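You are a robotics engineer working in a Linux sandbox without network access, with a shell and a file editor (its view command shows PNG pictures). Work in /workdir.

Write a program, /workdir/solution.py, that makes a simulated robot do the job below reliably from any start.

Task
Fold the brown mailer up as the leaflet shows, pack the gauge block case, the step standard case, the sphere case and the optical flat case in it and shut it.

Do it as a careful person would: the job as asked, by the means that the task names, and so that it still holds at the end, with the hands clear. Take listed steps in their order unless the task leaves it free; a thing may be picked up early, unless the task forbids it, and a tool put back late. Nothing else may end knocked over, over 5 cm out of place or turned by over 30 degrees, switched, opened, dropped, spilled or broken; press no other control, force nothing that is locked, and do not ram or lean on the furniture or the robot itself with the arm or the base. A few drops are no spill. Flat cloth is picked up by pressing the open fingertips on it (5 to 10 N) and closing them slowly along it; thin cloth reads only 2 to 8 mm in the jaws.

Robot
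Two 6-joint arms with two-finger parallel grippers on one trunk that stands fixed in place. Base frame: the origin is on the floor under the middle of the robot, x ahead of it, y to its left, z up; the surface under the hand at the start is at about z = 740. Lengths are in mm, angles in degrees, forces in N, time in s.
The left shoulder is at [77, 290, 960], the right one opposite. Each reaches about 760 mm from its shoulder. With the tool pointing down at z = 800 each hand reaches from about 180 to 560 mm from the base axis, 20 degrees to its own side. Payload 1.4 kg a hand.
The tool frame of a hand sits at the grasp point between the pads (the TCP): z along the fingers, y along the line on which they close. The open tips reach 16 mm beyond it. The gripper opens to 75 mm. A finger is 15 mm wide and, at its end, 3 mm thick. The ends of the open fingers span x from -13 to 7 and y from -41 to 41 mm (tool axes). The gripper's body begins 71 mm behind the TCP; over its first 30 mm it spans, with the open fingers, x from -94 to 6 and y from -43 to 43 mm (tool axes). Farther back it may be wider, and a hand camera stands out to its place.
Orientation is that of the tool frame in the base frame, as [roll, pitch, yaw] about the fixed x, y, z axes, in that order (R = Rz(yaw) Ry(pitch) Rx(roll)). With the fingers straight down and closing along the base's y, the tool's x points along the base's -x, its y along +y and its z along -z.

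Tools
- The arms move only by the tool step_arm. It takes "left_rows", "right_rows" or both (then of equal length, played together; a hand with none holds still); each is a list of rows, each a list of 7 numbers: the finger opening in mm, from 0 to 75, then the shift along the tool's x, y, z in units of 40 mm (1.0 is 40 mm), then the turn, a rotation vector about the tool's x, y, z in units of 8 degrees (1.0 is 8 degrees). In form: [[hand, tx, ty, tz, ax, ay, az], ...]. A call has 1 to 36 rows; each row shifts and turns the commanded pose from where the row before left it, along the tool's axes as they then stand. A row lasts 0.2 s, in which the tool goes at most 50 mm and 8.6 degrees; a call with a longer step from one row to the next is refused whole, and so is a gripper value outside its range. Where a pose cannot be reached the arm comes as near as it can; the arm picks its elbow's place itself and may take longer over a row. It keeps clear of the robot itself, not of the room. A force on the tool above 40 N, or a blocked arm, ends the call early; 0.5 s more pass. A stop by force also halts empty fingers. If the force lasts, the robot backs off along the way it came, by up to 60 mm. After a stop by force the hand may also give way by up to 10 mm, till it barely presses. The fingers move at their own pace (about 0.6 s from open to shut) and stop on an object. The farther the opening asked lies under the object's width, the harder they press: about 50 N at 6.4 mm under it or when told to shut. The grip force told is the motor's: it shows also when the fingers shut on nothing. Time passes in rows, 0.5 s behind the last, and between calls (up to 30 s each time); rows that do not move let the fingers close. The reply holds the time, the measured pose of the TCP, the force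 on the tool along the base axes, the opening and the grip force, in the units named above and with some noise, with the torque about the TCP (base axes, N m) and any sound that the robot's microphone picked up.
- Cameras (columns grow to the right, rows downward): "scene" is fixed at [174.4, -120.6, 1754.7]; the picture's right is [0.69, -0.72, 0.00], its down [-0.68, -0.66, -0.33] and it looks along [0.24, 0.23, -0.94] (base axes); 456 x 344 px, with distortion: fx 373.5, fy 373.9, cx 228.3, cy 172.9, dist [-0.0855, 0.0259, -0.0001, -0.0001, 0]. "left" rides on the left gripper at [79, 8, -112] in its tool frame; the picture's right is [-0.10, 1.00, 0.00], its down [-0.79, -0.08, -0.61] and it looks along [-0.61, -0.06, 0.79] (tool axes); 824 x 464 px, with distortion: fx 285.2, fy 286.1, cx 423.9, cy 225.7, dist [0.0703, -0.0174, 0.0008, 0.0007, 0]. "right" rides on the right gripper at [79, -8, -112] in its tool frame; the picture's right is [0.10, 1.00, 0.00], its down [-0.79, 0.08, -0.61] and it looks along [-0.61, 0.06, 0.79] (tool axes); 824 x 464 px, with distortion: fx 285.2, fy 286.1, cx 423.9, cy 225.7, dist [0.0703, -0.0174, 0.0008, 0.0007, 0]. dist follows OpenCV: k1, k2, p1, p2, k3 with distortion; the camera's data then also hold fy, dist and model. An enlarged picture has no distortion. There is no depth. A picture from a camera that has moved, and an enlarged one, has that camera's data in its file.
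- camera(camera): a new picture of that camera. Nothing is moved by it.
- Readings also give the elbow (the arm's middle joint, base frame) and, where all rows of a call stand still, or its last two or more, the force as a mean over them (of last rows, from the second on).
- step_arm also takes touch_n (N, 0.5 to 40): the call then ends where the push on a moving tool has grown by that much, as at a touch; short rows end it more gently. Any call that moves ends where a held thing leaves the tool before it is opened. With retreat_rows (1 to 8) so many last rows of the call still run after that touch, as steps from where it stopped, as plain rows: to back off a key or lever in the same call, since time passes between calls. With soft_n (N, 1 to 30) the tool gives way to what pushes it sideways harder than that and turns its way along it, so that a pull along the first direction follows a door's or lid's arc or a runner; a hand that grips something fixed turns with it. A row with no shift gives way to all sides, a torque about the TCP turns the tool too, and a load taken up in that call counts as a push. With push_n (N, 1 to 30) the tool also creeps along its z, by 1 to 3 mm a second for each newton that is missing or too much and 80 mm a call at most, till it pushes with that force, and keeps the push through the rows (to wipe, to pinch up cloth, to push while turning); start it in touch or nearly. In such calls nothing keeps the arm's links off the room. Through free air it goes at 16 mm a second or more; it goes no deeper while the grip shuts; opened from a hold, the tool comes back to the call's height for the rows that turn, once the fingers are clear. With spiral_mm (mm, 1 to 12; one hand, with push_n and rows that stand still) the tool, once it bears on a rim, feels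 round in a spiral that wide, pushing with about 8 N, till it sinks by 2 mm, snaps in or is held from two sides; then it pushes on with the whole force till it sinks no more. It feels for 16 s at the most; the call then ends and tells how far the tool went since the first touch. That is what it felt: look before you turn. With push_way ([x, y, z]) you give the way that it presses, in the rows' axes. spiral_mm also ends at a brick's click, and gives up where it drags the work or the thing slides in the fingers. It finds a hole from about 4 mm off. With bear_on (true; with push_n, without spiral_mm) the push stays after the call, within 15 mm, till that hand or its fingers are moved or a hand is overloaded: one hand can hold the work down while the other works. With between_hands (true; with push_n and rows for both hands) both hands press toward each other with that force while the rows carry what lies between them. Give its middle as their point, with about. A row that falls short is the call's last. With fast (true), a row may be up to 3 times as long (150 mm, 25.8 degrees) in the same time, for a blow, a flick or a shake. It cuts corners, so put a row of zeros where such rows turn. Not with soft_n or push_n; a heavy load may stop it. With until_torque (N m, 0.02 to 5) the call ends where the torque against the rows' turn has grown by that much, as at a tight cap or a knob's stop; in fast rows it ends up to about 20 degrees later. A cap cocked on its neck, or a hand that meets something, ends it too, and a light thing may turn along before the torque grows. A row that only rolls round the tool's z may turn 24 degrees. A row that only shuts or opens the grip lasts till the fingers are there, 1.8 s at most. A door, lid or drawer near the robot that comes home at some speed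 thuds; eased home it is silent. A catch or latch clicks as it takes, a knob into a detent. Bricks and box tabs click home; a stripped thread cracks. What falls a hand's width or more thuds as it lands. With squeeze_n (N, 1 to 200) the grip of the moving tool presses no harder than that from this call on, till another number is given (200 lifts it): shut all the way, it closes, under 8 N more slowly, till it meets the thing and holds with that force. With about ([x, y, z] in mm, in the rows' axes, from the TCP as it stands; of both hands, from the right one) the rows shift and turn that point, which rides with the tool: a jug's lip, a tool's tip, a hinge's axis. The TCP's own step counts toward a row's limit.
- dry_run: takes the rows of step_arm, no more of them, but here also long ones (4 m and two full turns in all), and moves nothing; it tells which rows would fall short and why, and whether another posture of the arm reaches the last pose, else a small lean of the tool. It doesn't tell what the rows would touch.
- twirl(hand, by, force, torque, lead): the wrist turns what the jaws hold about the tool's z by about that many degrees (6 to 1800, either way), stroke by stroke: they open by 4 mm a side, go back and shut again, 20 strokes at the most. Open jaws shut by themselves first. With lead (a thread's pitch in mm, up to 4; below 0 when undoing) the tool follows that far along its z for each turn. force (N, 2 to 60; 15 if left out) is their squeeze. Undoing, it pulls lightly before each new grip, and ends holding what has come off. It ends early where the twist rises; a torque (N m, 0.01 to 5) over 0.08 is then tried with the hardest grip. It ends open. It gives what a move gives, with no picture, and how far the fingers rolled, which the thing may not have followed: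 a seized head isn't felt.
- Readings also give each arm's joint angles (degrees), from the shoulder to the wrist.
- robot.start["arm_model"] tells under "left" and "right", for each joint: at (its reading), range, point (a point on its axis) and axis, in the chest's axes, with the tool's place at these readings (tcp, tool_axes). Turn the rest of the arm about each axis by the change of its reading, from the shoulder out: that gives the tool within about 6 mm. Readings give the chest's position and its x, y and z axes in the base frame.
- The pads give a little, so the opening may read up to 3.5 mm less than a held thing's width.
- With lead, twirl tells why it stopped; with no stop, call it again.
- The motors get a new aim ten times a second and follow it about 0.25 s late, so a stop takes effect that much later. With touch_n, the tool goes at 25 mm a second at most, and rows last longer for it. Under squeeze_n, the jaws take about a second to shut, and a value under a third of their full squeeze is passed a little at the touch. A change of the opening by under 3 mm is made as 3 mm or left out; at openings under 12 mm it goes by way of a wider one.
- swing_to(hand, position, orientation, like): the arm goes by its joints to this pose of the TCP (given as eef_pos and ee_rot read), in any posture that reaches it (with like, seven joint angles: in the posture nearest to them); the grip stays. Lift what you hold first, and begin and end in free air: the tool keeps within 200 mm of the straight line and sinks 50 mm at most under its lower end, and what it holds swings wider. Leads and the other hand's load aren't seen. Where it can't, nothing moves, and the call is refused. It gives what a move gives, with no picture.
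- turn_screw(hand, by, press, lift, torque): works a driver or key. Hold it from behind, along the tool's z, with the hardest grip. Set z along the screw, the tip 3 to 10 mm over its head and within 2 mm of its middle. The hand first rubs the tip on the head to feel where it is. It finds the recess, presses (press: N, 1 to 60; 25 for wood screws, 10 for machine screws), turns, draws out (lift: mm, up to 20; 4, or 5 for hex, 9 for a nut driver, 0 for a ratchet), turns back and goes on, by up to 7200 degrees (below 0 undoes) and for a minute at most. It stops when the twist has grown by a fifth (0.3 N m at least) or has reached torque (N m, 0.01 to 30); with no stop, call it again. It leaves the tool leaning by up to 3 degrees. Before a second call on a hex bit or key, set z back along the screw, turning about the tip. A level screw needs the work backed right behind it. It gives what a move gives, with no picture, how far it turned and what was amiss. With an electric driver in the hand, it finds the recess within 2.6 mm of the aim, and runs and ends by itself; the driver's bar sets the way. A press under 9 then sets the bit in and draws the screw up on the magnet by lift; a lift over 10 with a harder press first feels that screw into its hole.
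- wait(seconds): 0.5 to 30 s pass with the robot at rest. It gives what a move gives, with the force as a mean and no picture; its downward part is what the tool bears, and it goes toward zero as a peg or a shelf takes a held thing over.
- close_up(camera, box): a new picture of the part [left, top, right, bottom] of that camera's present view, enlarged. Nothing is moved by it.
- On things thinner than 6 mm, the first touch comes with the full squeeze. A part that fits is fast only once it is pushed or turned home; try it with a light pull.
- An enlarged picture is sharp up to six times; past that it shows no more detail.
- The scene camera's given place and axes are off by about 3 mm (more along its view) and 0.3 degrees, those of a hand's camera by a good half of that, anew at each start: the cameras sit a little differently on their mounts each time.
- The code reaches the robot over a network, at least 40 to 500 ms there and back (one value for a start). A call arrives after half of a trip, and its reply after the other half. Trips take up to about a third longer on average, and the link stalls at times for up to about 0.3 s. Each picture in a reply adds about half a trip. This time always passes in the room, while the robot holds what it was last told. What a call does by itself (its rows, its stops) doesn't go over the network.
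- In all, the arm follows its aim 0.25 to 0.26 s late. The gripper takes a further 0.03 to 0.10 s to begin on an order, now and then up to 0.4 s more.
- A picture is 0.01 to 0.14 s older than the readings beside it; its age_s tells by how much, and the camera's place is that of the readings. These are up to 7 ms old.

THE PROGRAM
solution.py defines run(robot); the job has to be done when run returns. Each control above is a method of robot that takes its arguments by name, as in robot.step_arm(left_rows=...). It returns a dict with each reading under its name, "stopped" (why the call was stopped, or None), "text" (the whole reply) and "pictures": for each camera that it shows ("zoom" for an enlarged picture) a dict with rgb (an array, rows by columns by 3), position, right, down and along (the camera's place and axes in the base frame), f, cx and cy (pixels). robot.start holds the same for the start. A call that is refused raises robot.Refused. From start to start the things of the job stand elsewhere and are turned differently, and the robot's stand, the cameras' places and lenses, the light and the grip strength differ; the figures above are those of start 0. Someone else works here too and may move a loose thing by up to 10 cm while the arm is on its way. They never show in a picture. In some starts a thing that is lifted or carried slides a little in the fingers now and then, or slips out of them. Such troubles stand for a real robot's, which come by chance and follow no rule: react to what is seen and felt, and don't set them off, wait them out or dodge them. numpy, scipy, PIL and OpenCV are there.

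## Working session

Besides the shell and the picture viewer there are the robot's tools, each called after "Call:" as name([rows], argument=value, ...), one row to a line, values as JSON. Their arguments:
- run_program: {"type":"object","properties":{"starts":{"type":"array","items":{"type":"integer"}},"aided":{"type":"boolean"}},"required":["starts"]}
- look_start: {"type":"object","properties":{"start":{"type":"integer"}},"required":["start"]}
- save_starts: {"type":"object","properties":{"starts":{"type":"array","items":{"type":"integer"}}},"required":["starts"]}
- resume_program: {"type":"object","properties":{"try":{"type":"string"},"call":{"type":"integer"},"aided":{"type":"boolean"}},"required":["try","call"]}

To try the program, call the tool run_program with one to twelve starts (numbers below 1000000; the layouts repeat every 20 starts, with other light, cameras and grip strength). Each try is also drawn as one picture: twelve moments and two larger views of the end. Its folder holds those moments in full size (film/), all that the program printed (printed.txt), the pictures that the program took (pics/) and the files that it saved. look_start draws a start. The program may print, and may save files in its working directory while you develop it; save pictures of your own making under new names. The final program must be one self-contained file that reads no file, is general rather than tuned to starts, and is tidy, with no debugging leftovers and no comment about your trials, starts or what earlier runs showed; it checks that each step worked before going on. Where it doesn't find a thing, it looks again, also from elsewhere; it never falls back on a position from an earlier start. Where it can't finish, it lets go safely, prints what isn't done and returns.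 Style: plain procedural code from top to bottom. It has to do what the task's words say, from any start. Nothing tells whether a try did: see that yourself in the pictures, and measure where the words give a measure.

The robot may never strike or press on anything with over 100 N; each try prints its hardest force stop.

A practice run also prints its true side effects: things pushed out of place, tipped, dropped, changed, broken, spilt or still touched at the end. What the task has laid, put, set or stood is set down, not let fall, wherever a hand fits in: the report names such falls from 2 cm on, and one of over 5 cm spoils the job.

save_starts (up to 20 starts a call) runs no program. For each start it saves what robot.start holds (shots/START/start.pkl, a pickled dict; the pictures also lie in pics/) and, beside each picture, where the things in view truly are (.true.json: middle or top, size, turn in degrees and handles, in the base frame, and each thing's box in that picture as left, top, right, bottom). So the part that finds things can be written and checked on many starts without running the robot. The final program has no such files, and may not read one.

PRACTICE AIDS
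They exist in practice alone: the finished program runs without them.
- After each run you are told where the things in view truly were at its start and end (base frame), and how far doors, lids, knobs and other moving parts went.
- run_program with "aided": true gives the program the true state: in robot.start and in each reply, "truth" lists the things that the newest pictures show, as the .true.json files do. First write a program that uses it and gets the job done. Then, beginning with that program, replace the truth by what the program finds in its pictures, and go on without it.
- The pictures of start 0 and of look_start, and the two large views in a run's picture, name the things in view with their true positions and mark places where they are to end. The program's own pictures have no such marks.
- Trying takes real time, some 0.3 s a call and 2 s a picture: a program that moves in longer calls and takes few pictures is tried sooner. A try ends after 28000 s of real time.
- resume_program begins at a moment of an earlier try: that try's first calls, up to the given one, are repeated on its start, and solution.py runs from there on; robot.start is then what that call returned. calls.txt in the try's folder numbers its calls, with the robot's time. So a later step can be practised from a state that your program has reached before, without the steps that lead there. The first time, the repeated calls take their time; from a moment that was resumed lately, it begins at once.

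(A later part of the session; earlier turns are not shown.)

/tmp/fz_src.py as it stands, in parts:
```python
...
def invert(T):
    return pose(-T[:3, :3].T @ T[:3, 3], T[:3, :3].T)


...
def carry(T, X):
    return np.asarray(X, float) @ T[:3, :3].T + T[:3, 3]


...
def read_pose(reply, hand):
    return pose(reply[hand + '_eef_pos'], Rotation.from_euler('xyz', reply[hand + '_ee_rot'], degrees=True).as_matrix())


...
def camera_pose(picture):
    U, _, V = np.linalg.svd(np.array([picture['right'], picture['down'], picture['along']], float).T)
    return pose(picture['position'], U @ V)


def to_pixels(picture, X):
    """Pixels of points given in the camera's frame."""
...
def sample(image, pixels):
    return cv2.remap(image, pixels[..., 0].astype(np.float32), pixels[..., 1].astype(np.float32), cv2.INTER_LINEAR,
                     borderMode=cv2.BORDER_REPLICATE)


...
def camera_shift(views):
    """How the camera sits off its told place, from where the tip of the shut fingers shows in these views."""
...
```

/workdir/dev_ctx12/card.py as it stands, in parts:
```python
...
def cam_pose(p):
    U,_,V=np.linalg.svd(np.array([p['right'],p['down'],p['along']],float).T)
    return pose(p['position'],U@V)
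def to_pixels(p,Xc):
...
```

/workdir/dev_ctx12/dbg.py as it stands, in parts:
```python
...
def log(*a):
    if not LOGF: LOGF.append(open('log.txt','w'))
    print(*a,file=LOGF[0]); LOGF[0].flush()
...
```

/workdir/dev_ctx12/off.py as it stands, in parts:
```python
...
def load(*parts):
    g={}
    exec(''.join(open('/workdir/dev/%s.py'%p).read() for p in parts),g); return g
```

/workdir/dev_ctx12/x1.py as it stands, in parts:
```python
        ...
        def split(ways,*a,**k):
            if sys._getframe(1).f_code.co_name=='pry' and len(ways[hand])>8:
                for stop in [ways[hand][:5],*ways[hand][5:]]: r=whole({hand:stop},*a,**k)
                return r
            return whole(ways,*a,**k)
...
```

```bash
cd /workdir && grep -n "CALIB\|=====" runs/088_start34/log.txt | cut -c1-300; echo; grep -n "CALIB\|=====" runs/087_start34/log.txt | cut -c1-300 | head -16; awk '/===== 3/,0' runs/087_start34/log.txt | cut -c1-200 | head -20; ls runs/088_start34/pics | tail -30 | head -12
```

```text
1:===== 0 finding the mailer call 0
4:CALIB [0.5 0.7 0.6 1.  0.9 0.9 0.8 0.4 0.5 0.8 1.4] e [ -0.6   0.1   0.2   2.9   1.3   0.4  -1.6   2.6  -1.1  -0.2  -0.1  -0.6 -22.1   0.5  -3.    0.7   1.4   1.3] seat [0. 0.]
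5:CALIB [0.5 0.8 0.3 0.3 0.6 0.9 0.6] e [ -0.3  -0.    0.3   1.7   1.    1.1  -0.3   1.3   0.6  -0.2  -0.1   0.  -16.6  -8.9  -1.7   0.    1.4  -0.2] seat [-0.6 -0.3]
8:===== 1 bringing the mailer into reach call 44
80:CALIB [0.6 0.5 1.  1.2 1.2 0.8 0.8 0.9 0.3 1.2] e [ -0.6   0.2   0.1   2.8   1.1   0.4  -1.9   2.5   0.5  -0.3   0.   -0.6 -19.7  -0.2  -4.1   0.5   1.5   1.2] seat [0. 0.]
81:CALIB [0.6 1.9 1.7 0.8 1.  0.7 0.8 1.5 0.8 0.8 0.6] e [ -0.2  -0.3   0.7   1.6   1.    1.2  -0.1   0.9  -0.7  -0.   -0.    0.1 -18.   -9.9  -2.6  -0.2   1.5  -0.3] seat [ 0.9 -0.8]
84:===== 2 making room call 191
135:===== 3 the back wall call 265

1:===== 0 finding the mailer call 0
4:CALIB [0.3 0.7 0.4 1.  1.  0.9 0.7 0.5 0.8 0.9 1.1] e [ -0.6   0.1   0.2   2.9   1.3   0.4  -1.5   2.7  -1.   -0.2  -0.1  -0.6 -21.9   0.3  -3.1   0.6   1.4   1.3] seat [0. 0.]
5:CALIB [0.4 0.9 0.3 0.2 0.7 0.7 0.5] e [ -0.3   0.    0.3   1.7   1.    0.9  -1.1   0.3   0.3  -0.2  -0.1   0.2 -16.6  -8.7  -1.5   0.    1.4  -0.2] seat [ 0.7 -1. ]
8:===== 1 bringing the mailer into reach call 44
80:CALIB [1.5 0.4 0.9 1.  1.2 0.5 1.1 0.9 0.3 1. ] e [ -0.6   0.1   0.1   2.8   1.1   0.3  -1.7   2.3   0.2  -0.3  -0.   -0.5 -19.9  -0.   -3.    0.5   1.4   1.2] seat [0. 0.]
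81:CALIB [0.7 0.8 1.5 1.2 1.3 0.9 0.7 1.  0.7 0.4 1.4] e [ -0.2   0.    0.8   1.3   1.    1.1  -0.7   0.6  -1.3  -0.1   0.1   0.2 -17.9 -10.2  -4.2  -0.3   1.6  -0.3] seat [ 0.9 -0.9]
84:===== 2 making room call 189
135:===== 3 the back wall call 267
168:===== 4 the front wall call 306
259:===== 5 the ears call 415
300:===== 6 the right side wall call 464
435:===== 7 the left side wall call 612
===== 3 the back wall call 267
#268 hold r(78,-66,17) e(-0,-0,1) F(1,-0,0) o0.0 g36 
#269 hold r(76,-72,4) e(-1,-2,1) F(1,2,-3) o0.0 g37 
#270 hold r(74,-71,3) e(-3,-1,-0) F(-0,-0,-21) o0.0 g36 
#271 pry l(79,105,53) e(2,-0,1) F(0,0,-1) o74.4 g0 
#272 GLANCE (2.0,-2.7,-0.1) True
#273 pry l(79,102,18) e(2,-1,2) F(-0,0,0) o74.4 g0 
#275 pry l(77,141,-1) e(0,1,-1) F(2,-1,-6) o74.4 g0 
#276 pry l(76,122,39) e(-1,9,-1) F(-0,-5,-2) o75.2 g2 Lbaear=50
#278 start_wall l(78,154,60) e(1,4,-0) F(-3,2,0) o74.4 g0 Lbaear=26
#279 grip_ear l(79,154,30) e(-0,1,0) F(1,-0,-0) o35.6 g0 
#281 grip_ear l(78,131,-2) e(-1,2,-1) F(-2,-0,1) o35.6 g0 Lbaear=36
#282 grip_ear grip l 2.0 Lbaear=53
#283 lift r(74,-67,103) e(-1,-0,0) F(0,-1,0) o0.0 g37 
#284 start_wall r(-42,-205,127) e(-0,-0,-1) F(0,0,0) o0.0 g36 
#285 start_wall l(49,84,-4) e(-1,4,-4) F(-1,0,-4) o2.0 g52 back=52
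#287 start_wall l(49,84,-4) e(-1,4,-4) F(1,1,-2) o2.0 g52 back=29 M(338,-23,1,3) Lbaear=43
#288 let_go_ear l(50,80,-0) e(0,0,-0) F(2,-0,0) o2.0 g52 M(341,-26,3,3 t1) Lbaear=42
#289 let_go_ear grip l 30.0 back=26 Lbaear=32
#290 let_go_ear l(-50,216,94) e(0,0,0) F(-1,1,-1) o30.0 g0 Lbaear=27
353_right.json
353_right.png
359_left.json
359_left.png
378_left.json
378_left.png
379_right.json
379_right.png
384_left.json
384_left.png
404_left.json
404_left.png
```

```bash
cd /workdir && for r in runs/08[278]_start*; do echo -n "$r: "; awk '/===== 3/,/===== 5/' $r/log.txt | grep -A4 "GLANCE" | grep "GLANCE\|pry" | awk '{printf "%s ", $3; if ($2=="pry") printf "%s ", $4} END {print ""}' | cut -c1-330; done
```

```text
runs/082_start1: (1.5,-2.7,-0.0) l(79,102,20) e(2,-1,3) l(77,141,1) e(-0,1,1) l(76,122,36) e(-1,9,-4) (1.9,-2.2,-0.0) l(-81,102,17) e(1,-1,0) l(-75,139,1) e(2,-1,1) l(-77,119,38) e(0,6,-2) 
runs/082_start12: 
runs/082_start14: (2.5,-2.2,-0.0) l(79,102,20) e(2,-1,3) l(79,139,1) e(2,-1,1) l(78,120,38) e(1,6,-2) (1.4,-2.0,0.1) l(-81,103,19) e(1,0,2) l(-76,140,-0) e(1,-0,-0) l(-77,120,37) e(0,7,-3) 
runs/082_start18: (1.3,-2.5,-0.1) l(80,100,19) e(3,-3,2) l(78,140,-1) e(1,-0,-1) l(77,118,38) e(0,5,-3) (1.8,-1.9,-0.0) l(-81,102,16) e(1,-1,-1) l(-77,140,-1) e(-0,0,-1) l(-78,117,38) e(-1,4,-2) 
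runs/082_start19: (2.2,-2.4,-0.0) l(80,102,21) e(3,-1,4) l(77,139,1) e(-0,-1,1) l(77,121,36) e(-0,8,-4) (1.7,-2.7,-0.0) l(-80,102,17) e(2,-1,0) l(-79,142,1) e(-2,2,1) l(-78,110,39) e(-1,-3,-1) 
runs/082_start20: (2.5,-1.9,-0.0) l(79,103,22) e(2,-1,5) l(74,140,4) e(-3,-0,4) l(74,125,34) e(-3,12,-6) (1.7,-1.8,-0.1) l(-81,103,18) e(1,0,2) l(-76,140,4) e(1,0,4) l(-77,123,37) e(0,10,-3) 
runs/082_start22: (2.6,-2.2,-0.1) l(77,103,18) e(0,-0,1) l(78,140,2) e(1,-0,2) l(76,121,36) e(-1,8,-4) (1.5,-1.8,-0.0) l(-81,102,17) e(1,-1,0) l(-78,140,1) e(-1,-0,1) l(-79,119,38) e(-2,6,-2) 
runs/082_start24: (2.8,-2.5,-0.0) l(79,102,21) e(2,-1,4) l(75,142,-2) e(-2,2,-2) l(75,113,40) e(-2,0,-0) (2.2,-2.2,-0.0) l(-82,104,17) e(0,1,1) l(-77,141,-3) e(-0,1,-3) l(-76,106,38) e(1,-7,-2) 
runs/082_start25: (3.1,-1.9,-0.0) l(83,102,20) e(6,-1,3) l(77,139,-0) e(-0,-1,-0) l(76,116,39) e(-1,3,-1) (2.4,-1.8,-0.0) l(-81,104,16) e(1,0,-1) l(-77,142,-1) e(0,2,-1) l(-77,114,37) e(-0,1,-4) 
runs/082_start3: 
runs/082_start6: (1.6,-1.6,-0.0) l(79,103,21) e(2,-0,4) l(78,141,2) e(1,1,2) l(77,120,37) e(-0,7,-3) (1.8,-1.6,-0.0) l(-81,102,18) e(1,-1,2) l(-77,139,1) e(-0,-1,1) l(-78,120,37) e(-1,7,-3) 
runs/082_start7: (0.9,-1.4,-0.1) l(80,102,18) e(3,-1,1) l(77,139,-1) e(-0,-1,-1) l(76,118,37) e(-1,5,-3) (1.0,-2.1,-0.1) l(-83,103,18) e(-1,0,1) l(-75,140,-1) e(2,-0,-1) l(-76,110,40) e(1,-3,-1) 
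runs/087_start12: (1.1,-1.5,-0.1) l(81,103,19) e(4,0,3) l(77,139,2) e(-0,-1,2) l(76,122,35) e(-1,9,-5) (1.5,-1.6,0.0) l(-81,105,16) e(1,2,-1) l(-78,139,1) e(-1,-1,1) l(-78,122,36) e(-1,9,-4) 
runs/087_start28: (1.2,-1.8,-0.0) l(81,106,19) e(4,2,2) l(77,138,-1) e(0,-2,-1) l(77,115,39) e(0,2,-1) (1.5,-1.9,0.0) l(-79,106,18) e(3,3,2) l(-77,140,-1) e(-0,0,-1) l(-77,115,36) e(-0,2,-4) 
runs/087_start29: (1.7,-1.9,-0.1) l(84,100,22) e(7,-3,5) l(79,140,0) e(2,0,0) l(78,117,40) e(1,4,-0) (1.5,-2.3,-0.0) l(-82,104,18) e(0,1,1) l(-76,141,0) e(1,1,0) l(-77,121,35) e(0,8,-5) 
runs/087_start3: 
runs/087_start30: (2.1,-2.6,-0.1) l(83,101,21) e(6,-2,4) l(77,140,0) e(-0,0,0) l(76,116,40) e(-1,3,-0) (1.5,-1.7,0.0) l(-80,103,17) e(2,-0,0) l(-76,139,-0) e(1,-1,-0) l(-77,115,40) e(-0,2,-0) 
runs/087_start31: (2.0,-2.3,-0.0) l(79,102,21) e(2,-2,5) l(79,140,-1) e(2,-0,-1) l(77,118,36) e(0,5,-4) (2.5,-1.2,0.0) l(-80,102,17) e(2,-1,0) l(-79,141,-1) e(-2,1,-1) l(-77,106,39) e(0,-7,-1) 
runs/087_start33: (2.0,-1.9,-0.1) l(78,98,21) e(1,-5,4) l(78,140,-2) e(1,0,-2) l(76,116,39) e(-1,3,-2) (1.7,-2.3,-0.0) l(-81,103,18) e(1,0,1) l(-77,137,-2) e(-0,-3,-2) l(-77,120,34) e(-0,7,-6) 
runs/087_start34: (2.0,-2.7,-0.1) l(79,102,18) e(2,-1,2) l(77,141,-1) e(0,1,-1) l(76,122,39) e(-1,9,-1) (1.3,-2.1,-0.0) l(-82,102,17) e(0,-1,0) l(-76,138,2) e(1,-2,2) l(-75,91,39) e(2,-22,-1) (1.0,-2.1,-0.0) l(-76,139,9) e(1,-1,-1) l(-77,139,-1) e(-0,-1,-1) l(-78,125,34) e(-1,12,-6) (1.3,-2.4,-0.0) l(-76,140,9) e(1,-0,-1) l(-76,139,-1) e(1,-1,-1)
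runs/087_start35: (2.4,-2.0,-0.1) l(71,103,16) e(-1,-1,-1) l(76,141,-2) e(-1,1,-2) l(76,114,39) e(-1,1,-2) (1.8,-2.1,0.0) l(-81,104,18) e(1,1,2) l(-79,141,-2) e(-2,1,-2) l(-78,117,36) e(-1,4,-4) 
runs/087_start36: (2.5,-2.0,-0.1) l(72,103,17) e(-0,0,0) l(74,140,-0) e(-3,-0,-0) l(74,116,39) e(-3,3,-1) (1.6,-2.4,-0.1) l(-81,102,17) e(1,-1,0) l(-75,140,-1) e(2,-0,-1) l(-77,119,37) e(0,6,-4) 
runs/087_start37: (1.3,-1.6,-0.0) l(77,100,21) e(-0,-3,5) l(78,140,-0) e(1,0,-0) l(77,115,40) e(0,2,0) (1.6,-1.8,0.0) l(-81,103,17) e(1,0,0) l(-78,140,-0) e(-1,-0,-0) l(-78,118,38) e(-1,5,-2) 
runs/087_start44: (1.6,-3.0,-0.1) l(80,103,20) e(3,-0,4) l(76,139,-1) e(-1,-1,-1) l(76,116,38) e(-1,3,-2) (1.4,-2.2,-0.0) l(-81,105,16) e(1,2,-1) l(-77,140,-2) e(0,0,-2) l(-78,116,37) e(-1,3,-3) 
runs/088_start3: (2.4,-1.7,-0.0) l(78,103,20) e(1,-0,3) l(78,139,0) e(1,-1,0) l(76,124,32) e(-1,10,-8) (1.8,-1.7,-0.1) l(-82,103,17) e(-0,-0,1) l(-78,140,-0) e(-1,0,-0) l(-79,120,37) e(-2,6,-3) 
runs/088_start34: (2.2,-2.3,-0.0) l(78,104,17) e(1,1,1) l(79,138,1) e(2,-2,1) l(78,90,37) e(1,-23,-3) (2.8,-2.6,-0.0) l(78,139,10) e(1,-1,-0) l(78,138,2) e(1,-2,2) l(78,91,39) e(1,-22,-1) (2.8,-2.5,0.0) l(79,140,12) e(2,-0,2) l(78,139,2) e(1,-1,2) l(79,91,39) e(2,-22,-1) (2.7,-2.9,-0.0) l(78,141,10) e(1,1,-0) l(76,139,2) e(-1,-1,2) l(77,91,37) e(
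runs/088_start38: (1.5,-1.6,-0.0) l(82,102,21) e(5,-1,4) l(76,140,3) e(-1,0,3) l(77,123,36) e(-0,10,-4) (1.8,-1.6,0.0) l(-81,104,16) e(1,1,-1) l(-78,140,3) e(-1,-0,3) l(-78,126,32) e(-1,13,-8) 
runs/088_start39: (2.2,-2.2,0.0) l(80,101,20) e(3,-2,4) l(77,140,-3) e(-0,0,-3) l(77,113,40) e(0,0,-0) (1.8,-1.9,-0.0) l(-82,103,17) e(0,-0,0) l(-79,141,-3) e(-2,1,-3) l(-76,106,40) e(1,-7,-0) 
runs/088_start40: (2.8,-2.8,0.0) l(80,102,21) e(3,-2,4) l(77,140,-1) e(0,0,-1) l(77,113,41) e(0,-0,1) (2.9,-2.0,-0.0) l(-80,104,16) e(2,1,-1) l(-77,139,-2) e(0,-1,-2) l(-75,106,38) e(2,-7,-2) 
runs/088_start41: (1.1,-1.8,-0.1) l(80,101,22) e(3,-2,5) l(77,139,1) e(0,-1,1) l(76,122,34) e(-1,9,-6) (1.7,-1.9,-0.1) l(-79,103,16) e(3,0,-0) l(-77,140,1) e(0,0,1) l(-77,109,41) e(0,-4,1) 
runs/088_start42: (2.6,-2.6,-0.1) l(80,101,21) e(3,-3,4) l(77,141,-2) e(-0,1,-2) l(76,115,38) e(-1,2,-2) (2.1,-2.0,0.1) l(-80,103,18) e(2,0,1) l(-77,140,-2) e(-0,-0,-2) l(-77,112,40) e(-0,-1,0) 
runs/088_start44: (1.8,-1.7,-0.1) l(78,103,20) e(1,-0,3) l(79,140,-2) e(2,-0,-2) l(78,111,41) e(1,-2,1) (1.7,-1.6,0.0) l(-80,104,15) e(2,1,-1) l(-76,139,-2) e(1,-1,-2) l(-76,107,39) e(1,-6,-2) 
runs/088_start45: (2.5,-2.7,0.0) l(78,103,19) e(1,-0,3) l(80,141,-1) e(3,1,-1) l(78,114,40) e(1,1,-0) (2.5,-2.2,-0.0) l(-82,105,16) e(-0,2,-0) l(-78,140,-2) e(-1,0,-2) l(-77,110,39) e(-0,-3,-1) 
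runs/088_start46: (1.8,-1.6,0.0) l(78,105,19) e(1,2,2) l(78,140,1) e(1,0,1) l(77,118,38) e(0,5,-2) (1.4,-1.5,-0.0) l(-82,102,16) e(-0,-1,-0) l(-75,139,0) e(2,-1,0) l(-76,115,37) e(1,2,-3) 
runs/088_start47: (1.1,-1.7,-0.0) l(71,101,18) e(-1,-2,1) l(78,140,1) e(1,-0,1) l(76,121,36) e(-1,8,-4) (1.7,-1.5,-0.0) l(-84,100,17) e(-2,-3,0) l(-75,140,1) e(2,-0,1) l(-77,113,39) e(0,-0,-2) 
runs/088_start51: (2.1,-2.1,-0.1) l(80,103,20) e(3,-1,3) l(80,140,1) e(3,0,1) l(78,119,38) e(1,5,-3) (1.7,-1.9,-0.0) l(-81,102,18) e(1,-1,1) l(-76,141,1) e(1,1,1) l(-77,116,36) e(-0,3,-4) 
```

```bash
cd /workdir && for r in runs/08[278]_start*; do echo -n "$r: "; grep "CALIB" $r/log.txt | sed 's/.*seat//' | tr '\n' ' '; echo; done; ls runs/088_start34/pics | head -30; cat dev/replay.py | head -40
```

```text
runs/082_start1:  [-0.8 -0.3]  [1.7 0.7]  [-0.8 -1.2]  [2.  0.2] 
runs/082_start12:  [-0.3 -0.2]  [-1.4 -0.4]  [-0.4 -0.1]  [-1.2 -0.6] 
runs/082_start14:  [ 0.3 -0.6]  [-0.6 -1.8]  [ 0.8 -0.5]  [-0.5 -1.5] 
runs/082_start18:  [0.1 2. ]  [-0.9 -1.4]  [1.2 2.6]  [-1.  -1.4] 
runs/082_start19:  [1.6 1.7]  [1.6 1.7]  [1.1 0.2]  [1.3 1.9]  [1.2 0.3] 
runs/082_start20:  [-0.6 -1.6]  [1.1 0.6]  [-0.7 -1.4]  [0.9 0.8] 
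runs/082_start22:  [-0.7 -3.8]  [ 1.7 -0.7]  [-0.3 -4.1]  [ 1.7 -0.6] 
runs/082_start24:  [-2.5  1.7]  [-0.   0.6]  [-2.4  1.7]  [-0.1  0.8] 
runs/082_start25:  [1.2 1.6]  [ 0.5 -2.4]  [1. 2.]  [ 1.2 -2. ] 
runs/082_start3:  [1.9 0.8]  [ 0.2 -0.9]  [ 0.2 -0.9]  [1.7 0.5]  [-0.8  0.5] 
runs/082_start6:  [ 1.1 -0.8]  [ 0.5 -0.2]  [ 1.5 -0.9]  [ 0.6 -0.3] 
runs/082_start7:  [0.8 1.6]  [-0.3  0. ]  [0.5 1.6]  [-0.6 -0.3] 
runs/087_start12:  [-0.4 -0.4]  [-1.1 -0.4]  [-0.7 -0.3]  [-1.6 -0.5] 
runs/087_start28:  [0.2 1.1]  [ 0.4 -0.6]  [0.5 1. ]  [ 0.7 -0.5] 
runs/087_start29:  [ 0.6 -0.6]  [-0.3 -1.8]  [ 0.9 -0.8]  [-0.1 -1.3] 
runs/087_start3:  [1.6 0.8]  [-0.6  0.1]  [-0.6  0.1]  [1.7 0.5]  [-0.5  0.6] 
runs/087_start30:  [-1.4 -0.3]  [0.5 0.2]  [-0.4 -0.5]  [0.2 0.4] 
runs/087_start31:  [0.4 2. ]  [ 1.3 -0.1]  [0.4 1.9]  [1.2 0.1] 
runs/087_start33:  [0.1 0.9]  [-0.8 -2.8]  [0. 1.]  [-0.8 -2.7] 
runs/087_start34:  [0. 0.]  [ 0.7 -1. ]  [0. 0.]  [ 0.9 -0.9] 
runs/087_start35:  [ 1.7 -0.8]  [ 1.5 -1.7]  [ 2.1 -0.4]  [ 1.4 -1.8] 
runs/087_start36:  [1.7 1.7]  [ 1.1 -0.3]  [1.9 1.7]  [ 0.9 -0.4] 
runs/087_start37:  [ 1.1 -2.5]  [ 1.5 -1.7]  [ 0.8 -2.3]  [ 1.  -1.4] 
runs/087_start44:  [ 0.3 -0.8]  [-1.1 -0.2]  [ 0.6 -0.9]  [-1.6  0.3] 
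runs/088_start3:  [1.7 0.8]  [-0.2  0.1]  [-0.2  0.1]  [1.5 0.5]  [-0.7  0.4] 
runs/088_start34:  [0. 0.]  [-0.6 -0.3]  [0. 0.]  [ 0.9 -0.8] 
runs/088_start38:  [ 2.3 -1.3]  [-0.6 -1. ]  [ 2.4 -1. ]  [-0.9 -1.2] 
runs/088_start39:  [-0.2  3.8]  [0.8 1.5]  [-0.3  3.7]  [0.8 1.9] 
runs/088_start40:  [-1.5 -1. ]  [-0.6  0.6]  [-1.4 -1.1]  [-0.6  0.6] 
runs/088_start41:  [1.  0.6]  [ 1.9 -1.6]  [1.3 0.2]  [ 1.6 -1. ] 
runs/088_start42:  [1.9 1.8]  [-1.3 -1.3]  [2.  1.7]  [-1.2 -1.3] 
runs/088_start44:  [ 0.4 -1.2]  [-1.1 -0.3]  [ 0.3 -1. ]  [-1.3  0.3] 
runs/088_start45:  [2.7 0.6]  [0.1 0.4]  [4.2 1.9]  [0.2 0.8] 
runs/088_start46:  [ 0.  -0.7]  [-0.6 -1.3]  [-0.1 -0.8]  [-0.5 -1.5] 
runs/088_start47:  [-1.1 -1. ]  [ 0.2 -0.7]  [-0.4 -1. ]  [ 0.4 -1.3] 
runs/088_start51:  [2.  1.7]  [ 1.2 -1.2]  [1.7 1.8]  [ 1.2 -0.8] 
000_left.json
000_left.png
000_right.json
000_right.png
000_scene.json
000_scene.png
002_left.json
002_left.png
003_right.json
003_right.png
004_scene.json
004_scene.png
006_left.json
006_left.png
009_left.json
009_left.png
011_left.json
011_left.png
014_left.json
014_left.png
016_left.json
016_left.png
018_left.json
018_left.png
021_left.json
021_left.png
023_left.json
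023_left.png
026_left.json
026_left.png
# replay.py RUN first last "angles dict" : clearances of the planned poses
import sys; sys.path.insert(0,'/workdir/dev')
from off import *
import re
G=load(*['p%d'%i for i in range(1,8)],'geo'); globals().update(G)
def replay(run,first,last,ang,every=2,pic=None):
    d=sorted(glob.glob('/workdir/runs/%s*'%run))[0]
    cks=sorted(int(re.findall(r'ck_(\d+)',f)[0]) for f in glob.glob(d+'/ck_*.pkl'))
    vars(job).update(pickle.load(open(d+'/ck_%d.pkl'%max(c for c in cks if c<first),'rb'))[1])
    A=[a for a in pickle.load(open(d+'/aims.pkl','rb')) if first-1<=a[0]<last]
    ang={**job.angles,**ang}; ims=[]
    for k,(c,tag,left,T,grip) in enumerate(A[::every]):
        h='left' if left else 'right'
        r=examine({h:T},ang,{h:grip},tag='%d %s'%(c+1,carry(invert(job.M)@T,TIP).round()))
        if pic and k in pic: ims.append(draw(r,ang))
    if ims: cv2.imwrite('/workdir/pics/t.png',np.vstack(ims))
if __name__=='__main__':
    replay(sys.argv[1],int(sys.argv[2]),int(sys.argv[3]),eval(sys.argv[4]),int(sys.argv[5]) if len(sys.argv)>5 else 2,eval(sys.argv[6]) if len(sys.argv)>6 else None)
```

```bash
cd /workdir && cat dev/off.py; cat > /tmp/seat.py <<'E'
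import sys; sys.path.insert(0,'/workdir/dev')
from off import *
import json
G=load('p1','p2'); globals().update(G)
def pics(run,hand,lo,hi):
    L=pickle.load(open('/workdir/runs/%s/views.pkl'%run,'rb'))
    return [l for l in L if l['camera']==hand and l['tag']=='calibrate' and lo<l['count']<hi]
run,hand=sys.argv[1:3]
L=pics(run,hand,0,50)
print([l['count'] for l in L])
raw=pickle.load(open('/workdir/runs/%s/raw.pkl'%run,'rb'))[0]
V=[]
for l in L:
    p=json.load(open('/workdir/runs/%s/pics/%03d_%s.json'%(run,l['count'],hand))); V.append((l,p))
print(V[0][1])
E
python3 /tmp/seat.py 088_start34 left
```

```text
# offline loader: exec the parts, no robot
import pickle,sys,json,glob
def load(*parts):
    g={}
    exec(''.join(open('/workdir/dev/%s.py'%p).read() for p in parts),g); return g
[6, 8, 10, 12, 14, 16, 18, 20, 22, 24, 26]Traceback (most recent call last):
  File "/tmp/seat.py", line 14, in <module>
    p=json.load(open('/workdir/runs/%s/pics/%03d_%s.json'%(run,l['count'],hand))); V.append((l,p))
                ~~~~^^^^^^^^^^^^^^^^^^^^^^^^^^^^^^^^^^^^^^^^^^^^^^^^^^^^^^^^^^^^
FileNotFoundError: [Errno 2] No such file or directory: '/workdir/runs/088_start34/pics/008_left.json'
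```

```bash
cd /workdir && cat runs/088_start34/pics/006_left.json; echo; cat > /tmp/seat.py <<'E'
import sys; sys.path.insert(0,'/workdir/dev')
from off import *
import json,os
G=load('p1','p2'); globals().update(G)
from PIL import Image
def get(run,hand,lo,hi):
    L=[l for l in pickle.load(open('/workdir/runs/%s/views.pkl'%run,'rb')) if l['camera']==hand and l['tag']=='calibrate' and lo<l['count']<hi]
    raw=pickle.load(open('/workdir/runs/%s/raw.pkl'%run,'rb'))[0]
    J={f:json.load(open(f)) for f in glob.glob('/workdir/runs/%s/pics/*_%s.json'%(run,hand))}
    V=[]
    for l in L:
        f=min(J,key=lambda f:np.linalg.norm(np.subtract(J[f]['position'],l['position']))+1e-4*abs(int(os.path.basename(f).split('_')[0])-l['count']))
        p=dict(J[f]); p['rgb']=np.array(Image.open(f[:-5]+'.png').convert('RGB'))
        r=[x for x in raw if x[0]<l['count']][-1][1]
        V.append(SimpleNamespace(picture=p,mount=invert(read_pose(r,hand))@camera_pose(p)))
    return V
if __name__=='__main__':
    ims=[]
    for a in sys.argv[1:]:
        run,hand=a.split(':')
        views=get(run,hand,0,50)
        views[0].mount=views[-1].mount
        tip = carry(invert(views[0].mount), (6, 0, 16))
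        expected = to_pixels(views[0].picture, tip)
        grid = np.stack(np.meshgrid(np.arange(-200, 201), np.arange(-200, 241)), -1) / 8 + expected
        grey = np.percentile([sample(view.picture['rgb'].mean(2).astype(np.float32), grid) for view in views], 70, axis=0)
        im=cv2.cvtColor(np.clip(grey,0,255).astype(np.uint8),cv2.COLOR_GRAY2BGR)
        cv2.circle(im,(200,200),3,(0,0,255),-1); cv2.rectangle(im,(80,100),(320,360),(0,255,0))
        ims.append(im); print(a,tip,expected,camera_shift(views)[:2,3])
    cv2.imwrite('/workdir/pics/t.png',np.hstack(ims))
E
python3 /tmp/seat.py 088_start34:left 088_start39:left 088_start45:left 082_start22:left
```

```text
{"position": [356.1, 214.1, 1024.8], "right": [0.0919, 0.9956, 0.0137], "down": [0.6779, -0.0727, 0.7316], "along": [0.7294, -0.058, -0.6816], "f": 285.2, "cx": 423.9, "cy": 225.7, "fy": 286.1, "dist": [0.0703, -0.0174, 0.0008, 0.0007, 0], "model": "radial", "age_s": 0.055}
088_start34:left [  0.91876444 -20.29195991 146.5403078 ] [425.69397903 186.0422795 ] [0. 0.]
088_start39:left [ -1.33697785 -19.09322346 147.38132149] [421.31367381 188.60404906] [0.25449247 4.13411841]
088_start45:left [  0.96355875 -20.44053439 146.2656299 ] [425.78489871 185.67599791] [3.68421465 0.25642642]
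082_start22:left [ -2.39450769 -20.70304391 145.79834761] [419.21459714 185.03121024] [-0.8865987  -3.57850082]
```

View /workdir/pics/t.png

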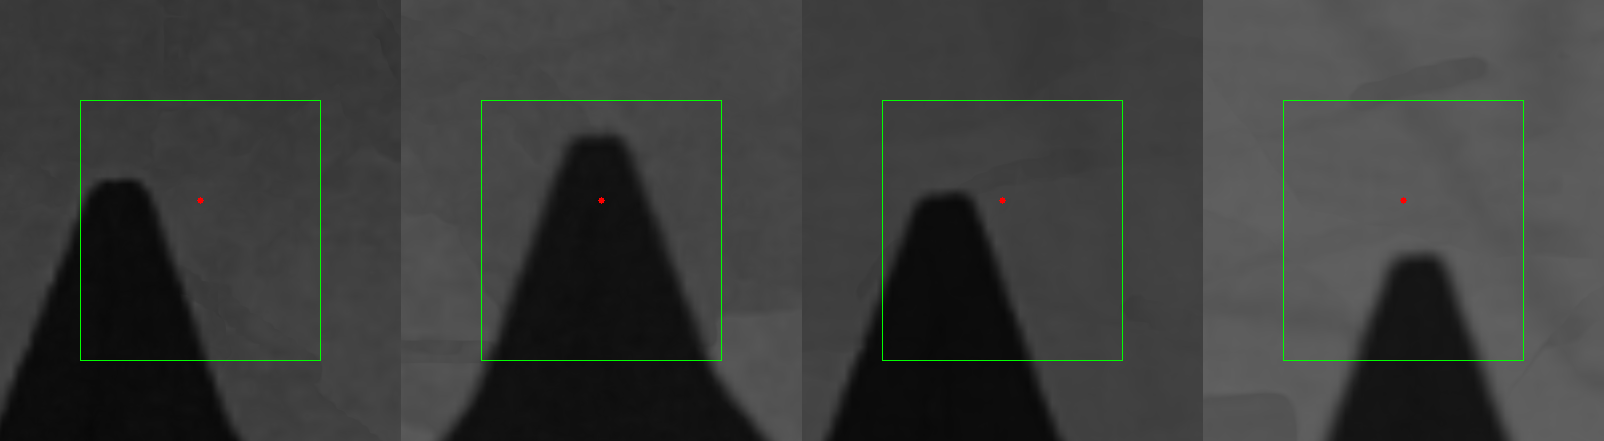

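```bash
cd /workdir; tail -8 runs/088_start51/log.txt | cut -c1-250
```

```text
#985 lift l(-17,29,164) e(-0,-0,0) F(-0,0,1) o75.1 g0 r(-39,-109,140) e(1,-2,-0) F(-0,-1,0) o0.0 g35 
#986 survey l(-70,238,204) e(0,-1,-0) F(-2,0,-1) o0.0 g38 r(5,-221,204) e(0,-2,-0) F(-0,-0,-1) o0.0 g35 
#988 FIT (426.8,-25.9,-10.9) true(430,-30,-11) dis 0.000 lid=77~0 tuck=98~0 Rwin=93~4[90] Lwin=108~4[91] back=93~0 front=89~0 0.3s
#989 press_lid l(-2,15,100) e(0,-1,-0) F(-0,0,-1) o0.0 g39 back=91
#990 press_lid l(-31,2,59) e(-1,2,1) F(1,0,-14) o0.0 g38 lid=91 tuck=90
#992 lift l(-31,-0,156) e(-1,-0,-2) F(2,-2,2) o0.0 g39 lid=76 tuck=100
#993 survey l(-75,208,205) e(0,2,0) F(-3,1,-0) o0.0 g38 r(7,-222,204) e(1,-3,-1) F(1,-1,0) o0.0 g35 
#995 FIT (427.0,-25.1,-10.7) true(430,-30,-11) dis 0.000 lid=74~0 tuck=99~0 Rwin=93~4[90] Lwin=108~4[91] back=93~0 front=89~0 0.4s
```

```bash
cd /workdir && cat > /tmp/lid.py <<'E'
import glob,re,sys
for r in sorted(glob.glob('/workdir/runs/08[2-9]_start*')+glob.glob('/workdir/runs/09*_start*')):
    try: L=open(r+'/log.txt').read()
    except: continue
    if '===== 14' not in L: continue
    st={}
    out=[]; on=False; mx={}
    for l in L.split('\n'):
        if l.startswith('===== 14'): on=True; out.append('START lid%s tk%s W%s/%s |'%(st.get('lid'),st.get('tuck'),st.get('Lwin'),st.get('Rwin')))
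        if ' FIT ' in l:
            if on: out.append('%s max(l%s t%s) -> l%s t%s |'%(last,mx.get('lid'),mx.get('tuck'),st.get('lid'),st.get('tuck'))); mx={}
            continue
        for k,v in re.findall(r' (lid|tuck|Lwin|Rwin)=(-?\d+)',l):
            st[k]=int(v)
            if on: mx[k]=max(mx.get(k,-99),int(v))
        m=re.match(r'#\d+ (lower_lid|squeeze_corner|press_lid)',l)
        if m: last=m.group(1)[:3]
    print(r[-11:].lstrip('/s'),*out)
E
python3 /tmp/lid.py
```

```text
082_start1 START lid-1 tk72 W92/92 | low max(l91 t128) -> l91 t88 | low max(lNone tNone) -> l91 t88 |
082_start14 START lid-1 tk75 W92/95 | low max(l84 t126) -> l52 t76 | low max(l83 t75) -> l42 t68 | low max(l85 t65) -> l47 t65 | low max(l85 t64) -> l52 t64 | low max(l85 tNone) -> l52 t64 | low max(l85 t62) -> l52 t62 | low max(l85 tNone) -> l52 t62 | low max(l85 t60) -> l52 t60 |
082_start18 START lid-1 tk76 W90/91 | low max(l86 t123) -> l80 t98 | pre max(l92 t88) -> l92 t88 |
082_start19 START lid-1 tk62 W93/95 | low max(l91 t121) -> l91 t88 |
082_start20 START lid-1 tk69 W86/94 | low max(l91 t135) -> l91 t88 |
082_start22 START lid-2 tk72 W93/87 | low max(l90 t125) -> l90 t89 |
082_start25 START lid0 tk70 W88/93 | low max(l91 t131) -> l91 t88 |
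082_start6 START lid0 tk73 W94/96 | low max(l84 t125) -> l68 t104 | pre max(l92 t88) -> l92 t88 |
082_start7 START lid-1 tk74 W88/94 | low max(l91 t122) -> l91 t88 |
083_start14 START lidNone tkNone WNone/None | low max(l85 t75) -> l53 t66 | low max(l85 t72) -> l53 t66 | low max(l85 t72) -> l53 t64 | low max(l85 t72) -> l53 t60 | low max(l85 t71) -> l53 t60 | low max(l86 t70) -> l53 t60 |
084_start14 START lidNone tkNone WNone/None | squ max(l67 t150) -> l44 t91 | low max(l91 t118) -> l91 t91 |
085_start14 START lidNone tkNone WNone/None | low max(l91 t125) -> l91 t88 |
087_start12 START lid-2 tk73 W92/90 | low max(l91 t123) -> l91 t88 |
087_start28 START lid-2 tk73 W88/95 | low max(l91 t122) -> l91 t88 |
087_start29 START lid-2 tk71 W95/91 | low max(l91 t132) -> l91 t88 |
087_start30 START lid0 tk74 W92/94 | low max(l91 t127) -> l91 t88 |
087_start31 START lid-1 tk68 W90/94 | low max(l85 t123) -> l53 t68 | squ max(l64 t151) -> l50 t91 | low max(l91 t112) -> l78 t99 | pre max(l91 t91) -> l91 t91 | pre max(lNone tNone) -> l91 t91 |
087_start33 START lid-1 tk76 W89/91 | low max(l91 t119) -> l91 t88 |
087_start35 START lid-2 tk72 W90/90 | low max(l91 t134) -> l91 t88 |
087_start36 START lid-1 tk76 W93/91 | low max(l91 t127) -> l91 t88 |
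087_start37 START lid-1 tk68 W96/92 | low max(l85 t77) -> l53 t53 | squ max(l69 t147) -> l49 t88 | low max(l91 t120) -> l91 t90 |
087_start44 START lid-1 tk71 W91/92 | low max(l50 t138) -> l26 t82 | low max(l81 t129) -> l78 t100 | pre max(l82 t100) -> l76 t100 | pre max(l82 t99) -> l78 t99 | pre max(l82 t99) -> l78 t99 | pre max(l82 t99) -> l78 t99 | pre max(l82 t99) -> l78 t99 |
088_start3 START lid-1 tk59 W90/89 | low max(l91 t126) -> l91 t88 |
088_start38 START lid0 tk73 W91/96 | low max(l91 t130) -> l91 t88 |
088_start39 START lid-2 tk73 W86/92 | low max(l91 t124) -> l91 t88 |
088_start40 START lid0 tk74 W90/92 | low max(l91 t128) -> l91 t88 |
088_start41 START lid-1 tk69 W92/92 | low max(l91 t126) -> l91 t88 |
088_start42 START lid2 tk86 W90/94 | low max(l91 t127) -> l91 t88 |
088_start44 START lid-1 tk68 W91/91 | low max(l85 t75) -> l53 t58 | squ max(l69 t146) -> l52 t88 | low max(l91 t119) -> l91 t89 |
088_start45 START lid-2 tk75 W88/91 | low max(l91 t129) -> l91 t88 |
088_start46 START lid-2 tk72 W91/93 | low max(l91 t132) -> l91 t88 |
088_start47 START lid0 tk71 W95/95 | low max(l91 t123) -> l91 t88 |
088_start51 START lid0 tk70 W91/91 | low max(l40 t128) -> l17 t70 | low max(l56 t135) -> l29 t76 | squ max(l33 t101) -> l24 t74 | low max(l77 t76) -> l40 t76 | squ max(l51 t152) -> l33 t90 | low max(l91 t125) -> l78 t99 | pre max(l91 t100) -> l76 t100 |
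```

```bash
cd /workdir && for r in runs/087_start31 runs/088_start44 runs/088_start51 runs/088_start41 runs/087_start37; do echo $r; awk '/===== 14/,0' $r/log.txt | grep -c HEARD; done; awk '/===== 14/,0' runs/087_start31/log.txt | tail -32 | cut -c1-200; echo; awk '/===== 14/,0' runs/088_start44/log.txt | tail -16 | cut -c1-200
```

```text
runs/087_start31
0
runs/088_start44
0
runs/088_start51
0
runs/088_start41
0
runs/087_start37
0
#842 lower_lid l(-44,-20,96) e(-0,-0,-1) F(1,-0,0) o51.6 g0 tuck=100
#843 lower_lid l(-41,-21,94) e(2,-1,1) F(-1,2,-1) o35.7 g1 lid=55 tuck=107
#844 lower_lid l(-43,-20,80) e(-0,0,-1) F(1,-0,-0) o35.7 g0 lid=62 tuck=109
#845 lower_lid l(-42,-20,67) e(-0,0,-1) F(2,-0,-1) o35.7 g0 lid=69 tuck=112
#846 withdraw grip r 0.0 
#847 withdraw r(-43,-105,101) e(1,2,1) F(-1,-0,0) o0.0 g34 
#848 lower_lid l(-21,-19,77) e(-7,1,-7) F(0,-1,-0) o41.8 g0 lid=76 tuck=101
#849 lower_lid l(-20,-19,78) e(-6,1,-7) F(-0,0,0) o41.8 g0 
#850 lower_lid l(-14,-22,83) e(-0,-2,-1) F(-1,0,1) o41.8 g0 lid=73 tuck=102
#851 lower_lid l(-13,-20,80) e(3,-0,2) F(1,-0,0) o59.7 g0 
#852 lower_lid l(-10,-25,73) e(8,-5,9) F(1,-0,-2) o63.8 g0 lid=77 tuck=100
#853 lower_lid l(-16,-22,68) e(2,-2,3) F(-1,1,-2) o63.8 g1 lid=83 tuck=97
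#854 lower_lid l(-16,-22,68) e(2,-2,3) F(-2,1,-2) o63.8 g0 
#855 lower_lid l(-20,-17,58) e(-2,3,-5) F(1,-1,-8) o63.5 g0 M(404,-13,1,-2) front=89 ga(384,19,13,178) lid=91 op(383,-49,12,-2) sp(427,-47,15,-92) st(435,15,12,179) tuck=93
#857 lower_lid l(-16,-20,76) e(0,-0,2) F(1,-1,0) o63.8 g0 lid=78 tuck=99
#858 withdraw grip l 74.8 
#859 withdraw l(-14,28,126) e(2,-1,1) F(-1,-0,2) o74.8 g0 
#860 lift l(-15,29,166) e(1,-0,2) F(1,0,1) o74.8 g0 r(-45,-107,140) e(-1,-0,0) F(0,-0,1) o0.0 g34 
#861 survey l(-35,247,206) e(-1,0,1) F(2,-0,-0) o0.0 g36 r(-28,-216,205) e(0,1,1) F(-1,1,-0) o0.0 g34 
#863 FIT (410.1,-8.8,-1.7) true(404,-13,-2) dis 0.000 lid=77~0 tuck=94~0 Rwin=99~4[93] Lwin=95~4[90] back=93~0 front=90~0 0.6s
#864 press_lid l(-2,16,102) e(0,-0,2) F(-1,0,-1) o0.0 g36 
#865 press_lid l(-31,3,57) e(-1,3,-1) F(1,-0,-13) o0.0 g37 lid=91 tuck=91
#867 lift l(-30,1,158) e(-0,1,0) F(-1,1,0) o0.0 g37 
#868 survey l(-41,216,206) e(0,1,1) F(1,-1,2) o0.0 g37 r(-27,-217,205) e(1,-0,1) F(0,-0,-0) o0.0 g35 
#870 FIT (409.7,-8.2,-1.7) true(404,-13,-2) dis 0.000 lid=91~2 tuck=87~2 Rwin=99~4[93] Lwin=95~4[90] back=93~0 front=90~0 0.7s
LABEL 2.4
#871 press_lid l(-30,-0,103) e(0,-0,3) F(-2,2,0) o0.0 g37 
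#872 press_lid l(-33,3,57) e(-3,3,-1) F(1,-1,-12) o0.0 g37 
#874 lift l(-29,0,159) e(1,0,1) F(-3,1,0) o0.0 g37 
#875 survey l(-42,215,207) e(-0,-0,3) F(-1,-0,-1) o0.0 g37 r(-28,-217,205) e(1,0,1) F(-1,-0,-0) o0.0 g35 
#877 FIT (409.8,-8.4,-1.7) true(404,-13,-2) dis 0.000 lid=88~3 tuck=89~2 Rwin=99~4[93] Lwin=95~4[90] back=93~0 front=90~0 0.6s
LABEL 2.2

#833 lower_lid l(-41,-20,91) e(2,0,-1) F(1,0,-1) o35.9 g1 lid=56 tuck=114
#834 lower_lid l(-42,-19,78) e(0,1,-2) F(2,-0,-2) o35.9 g1 lid=63 tuck=117
#835 lower_lid l(-42,-19,66) e(-0,1,-1) F(2,-0,-1) o35.9 g0 lid=70 tuck=119
#836 withdraw grip r 0.0 
#837 withdraw r(-40,-104,102) e(1,1,2) F(-1,-1,0) o0.0 g40 M(428,-23,1,2) ga(406,7,13,-180) lid=66 op(409,-63,12,2) sp(459,-57,15,93) st(459,6,12,1) tuck=110
#838 lower_lid l(-19,-18,77) e(-5,2,-6) F(-1,1,-1) o42.0 g0 lid=78 tuck=100
#839 lower_lid l(-19,-15,65) e(-2,5,-9) F(-1,1,-2) o60.0 g0 lid=87 tuck=93
#840 lower_lid l(-18,-15,59) e(-0,5,-6) F(0,-1,-3) o64.0 g0 lid=91 tuck=89
#841 lower_lid l(-18,-15,59) e(0,5,-4) F(1,-1,-9) o63.8 g0 
#843 lower_lid l(-15,-19,74) e(1,1,-1) F(0,-0,0) o64.0 g0 
#844 withdraw grip l 75.0 
#845 withdraw l(-14,29,123) e(2,-1,-1) F(-1,0,1) o75.0 g0 
#846 lift l(-15,30,162) e(1,1,-2) F(0,0,1) o75.0 g0 r(-40,-104,141) e(1,1,1) F(-0,0,0) o0.0 g40 
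#847 survey l(-28,249,203) e(-0,2,-2) F(1,0,1) o0.0 g37 r(-36,-217,206) e(-2,-1,2) F(1,-0,1) o0.0 g40 
#849 FIT (425.1,-12.1,1.8) true(428,-23,2) dis 0.000 lid=91~2 tuck=87~2 Rwin=96~4[91] Lwin=97~4[90] back=93~0 front=90~0 0.7s
LABEL 0.1
```

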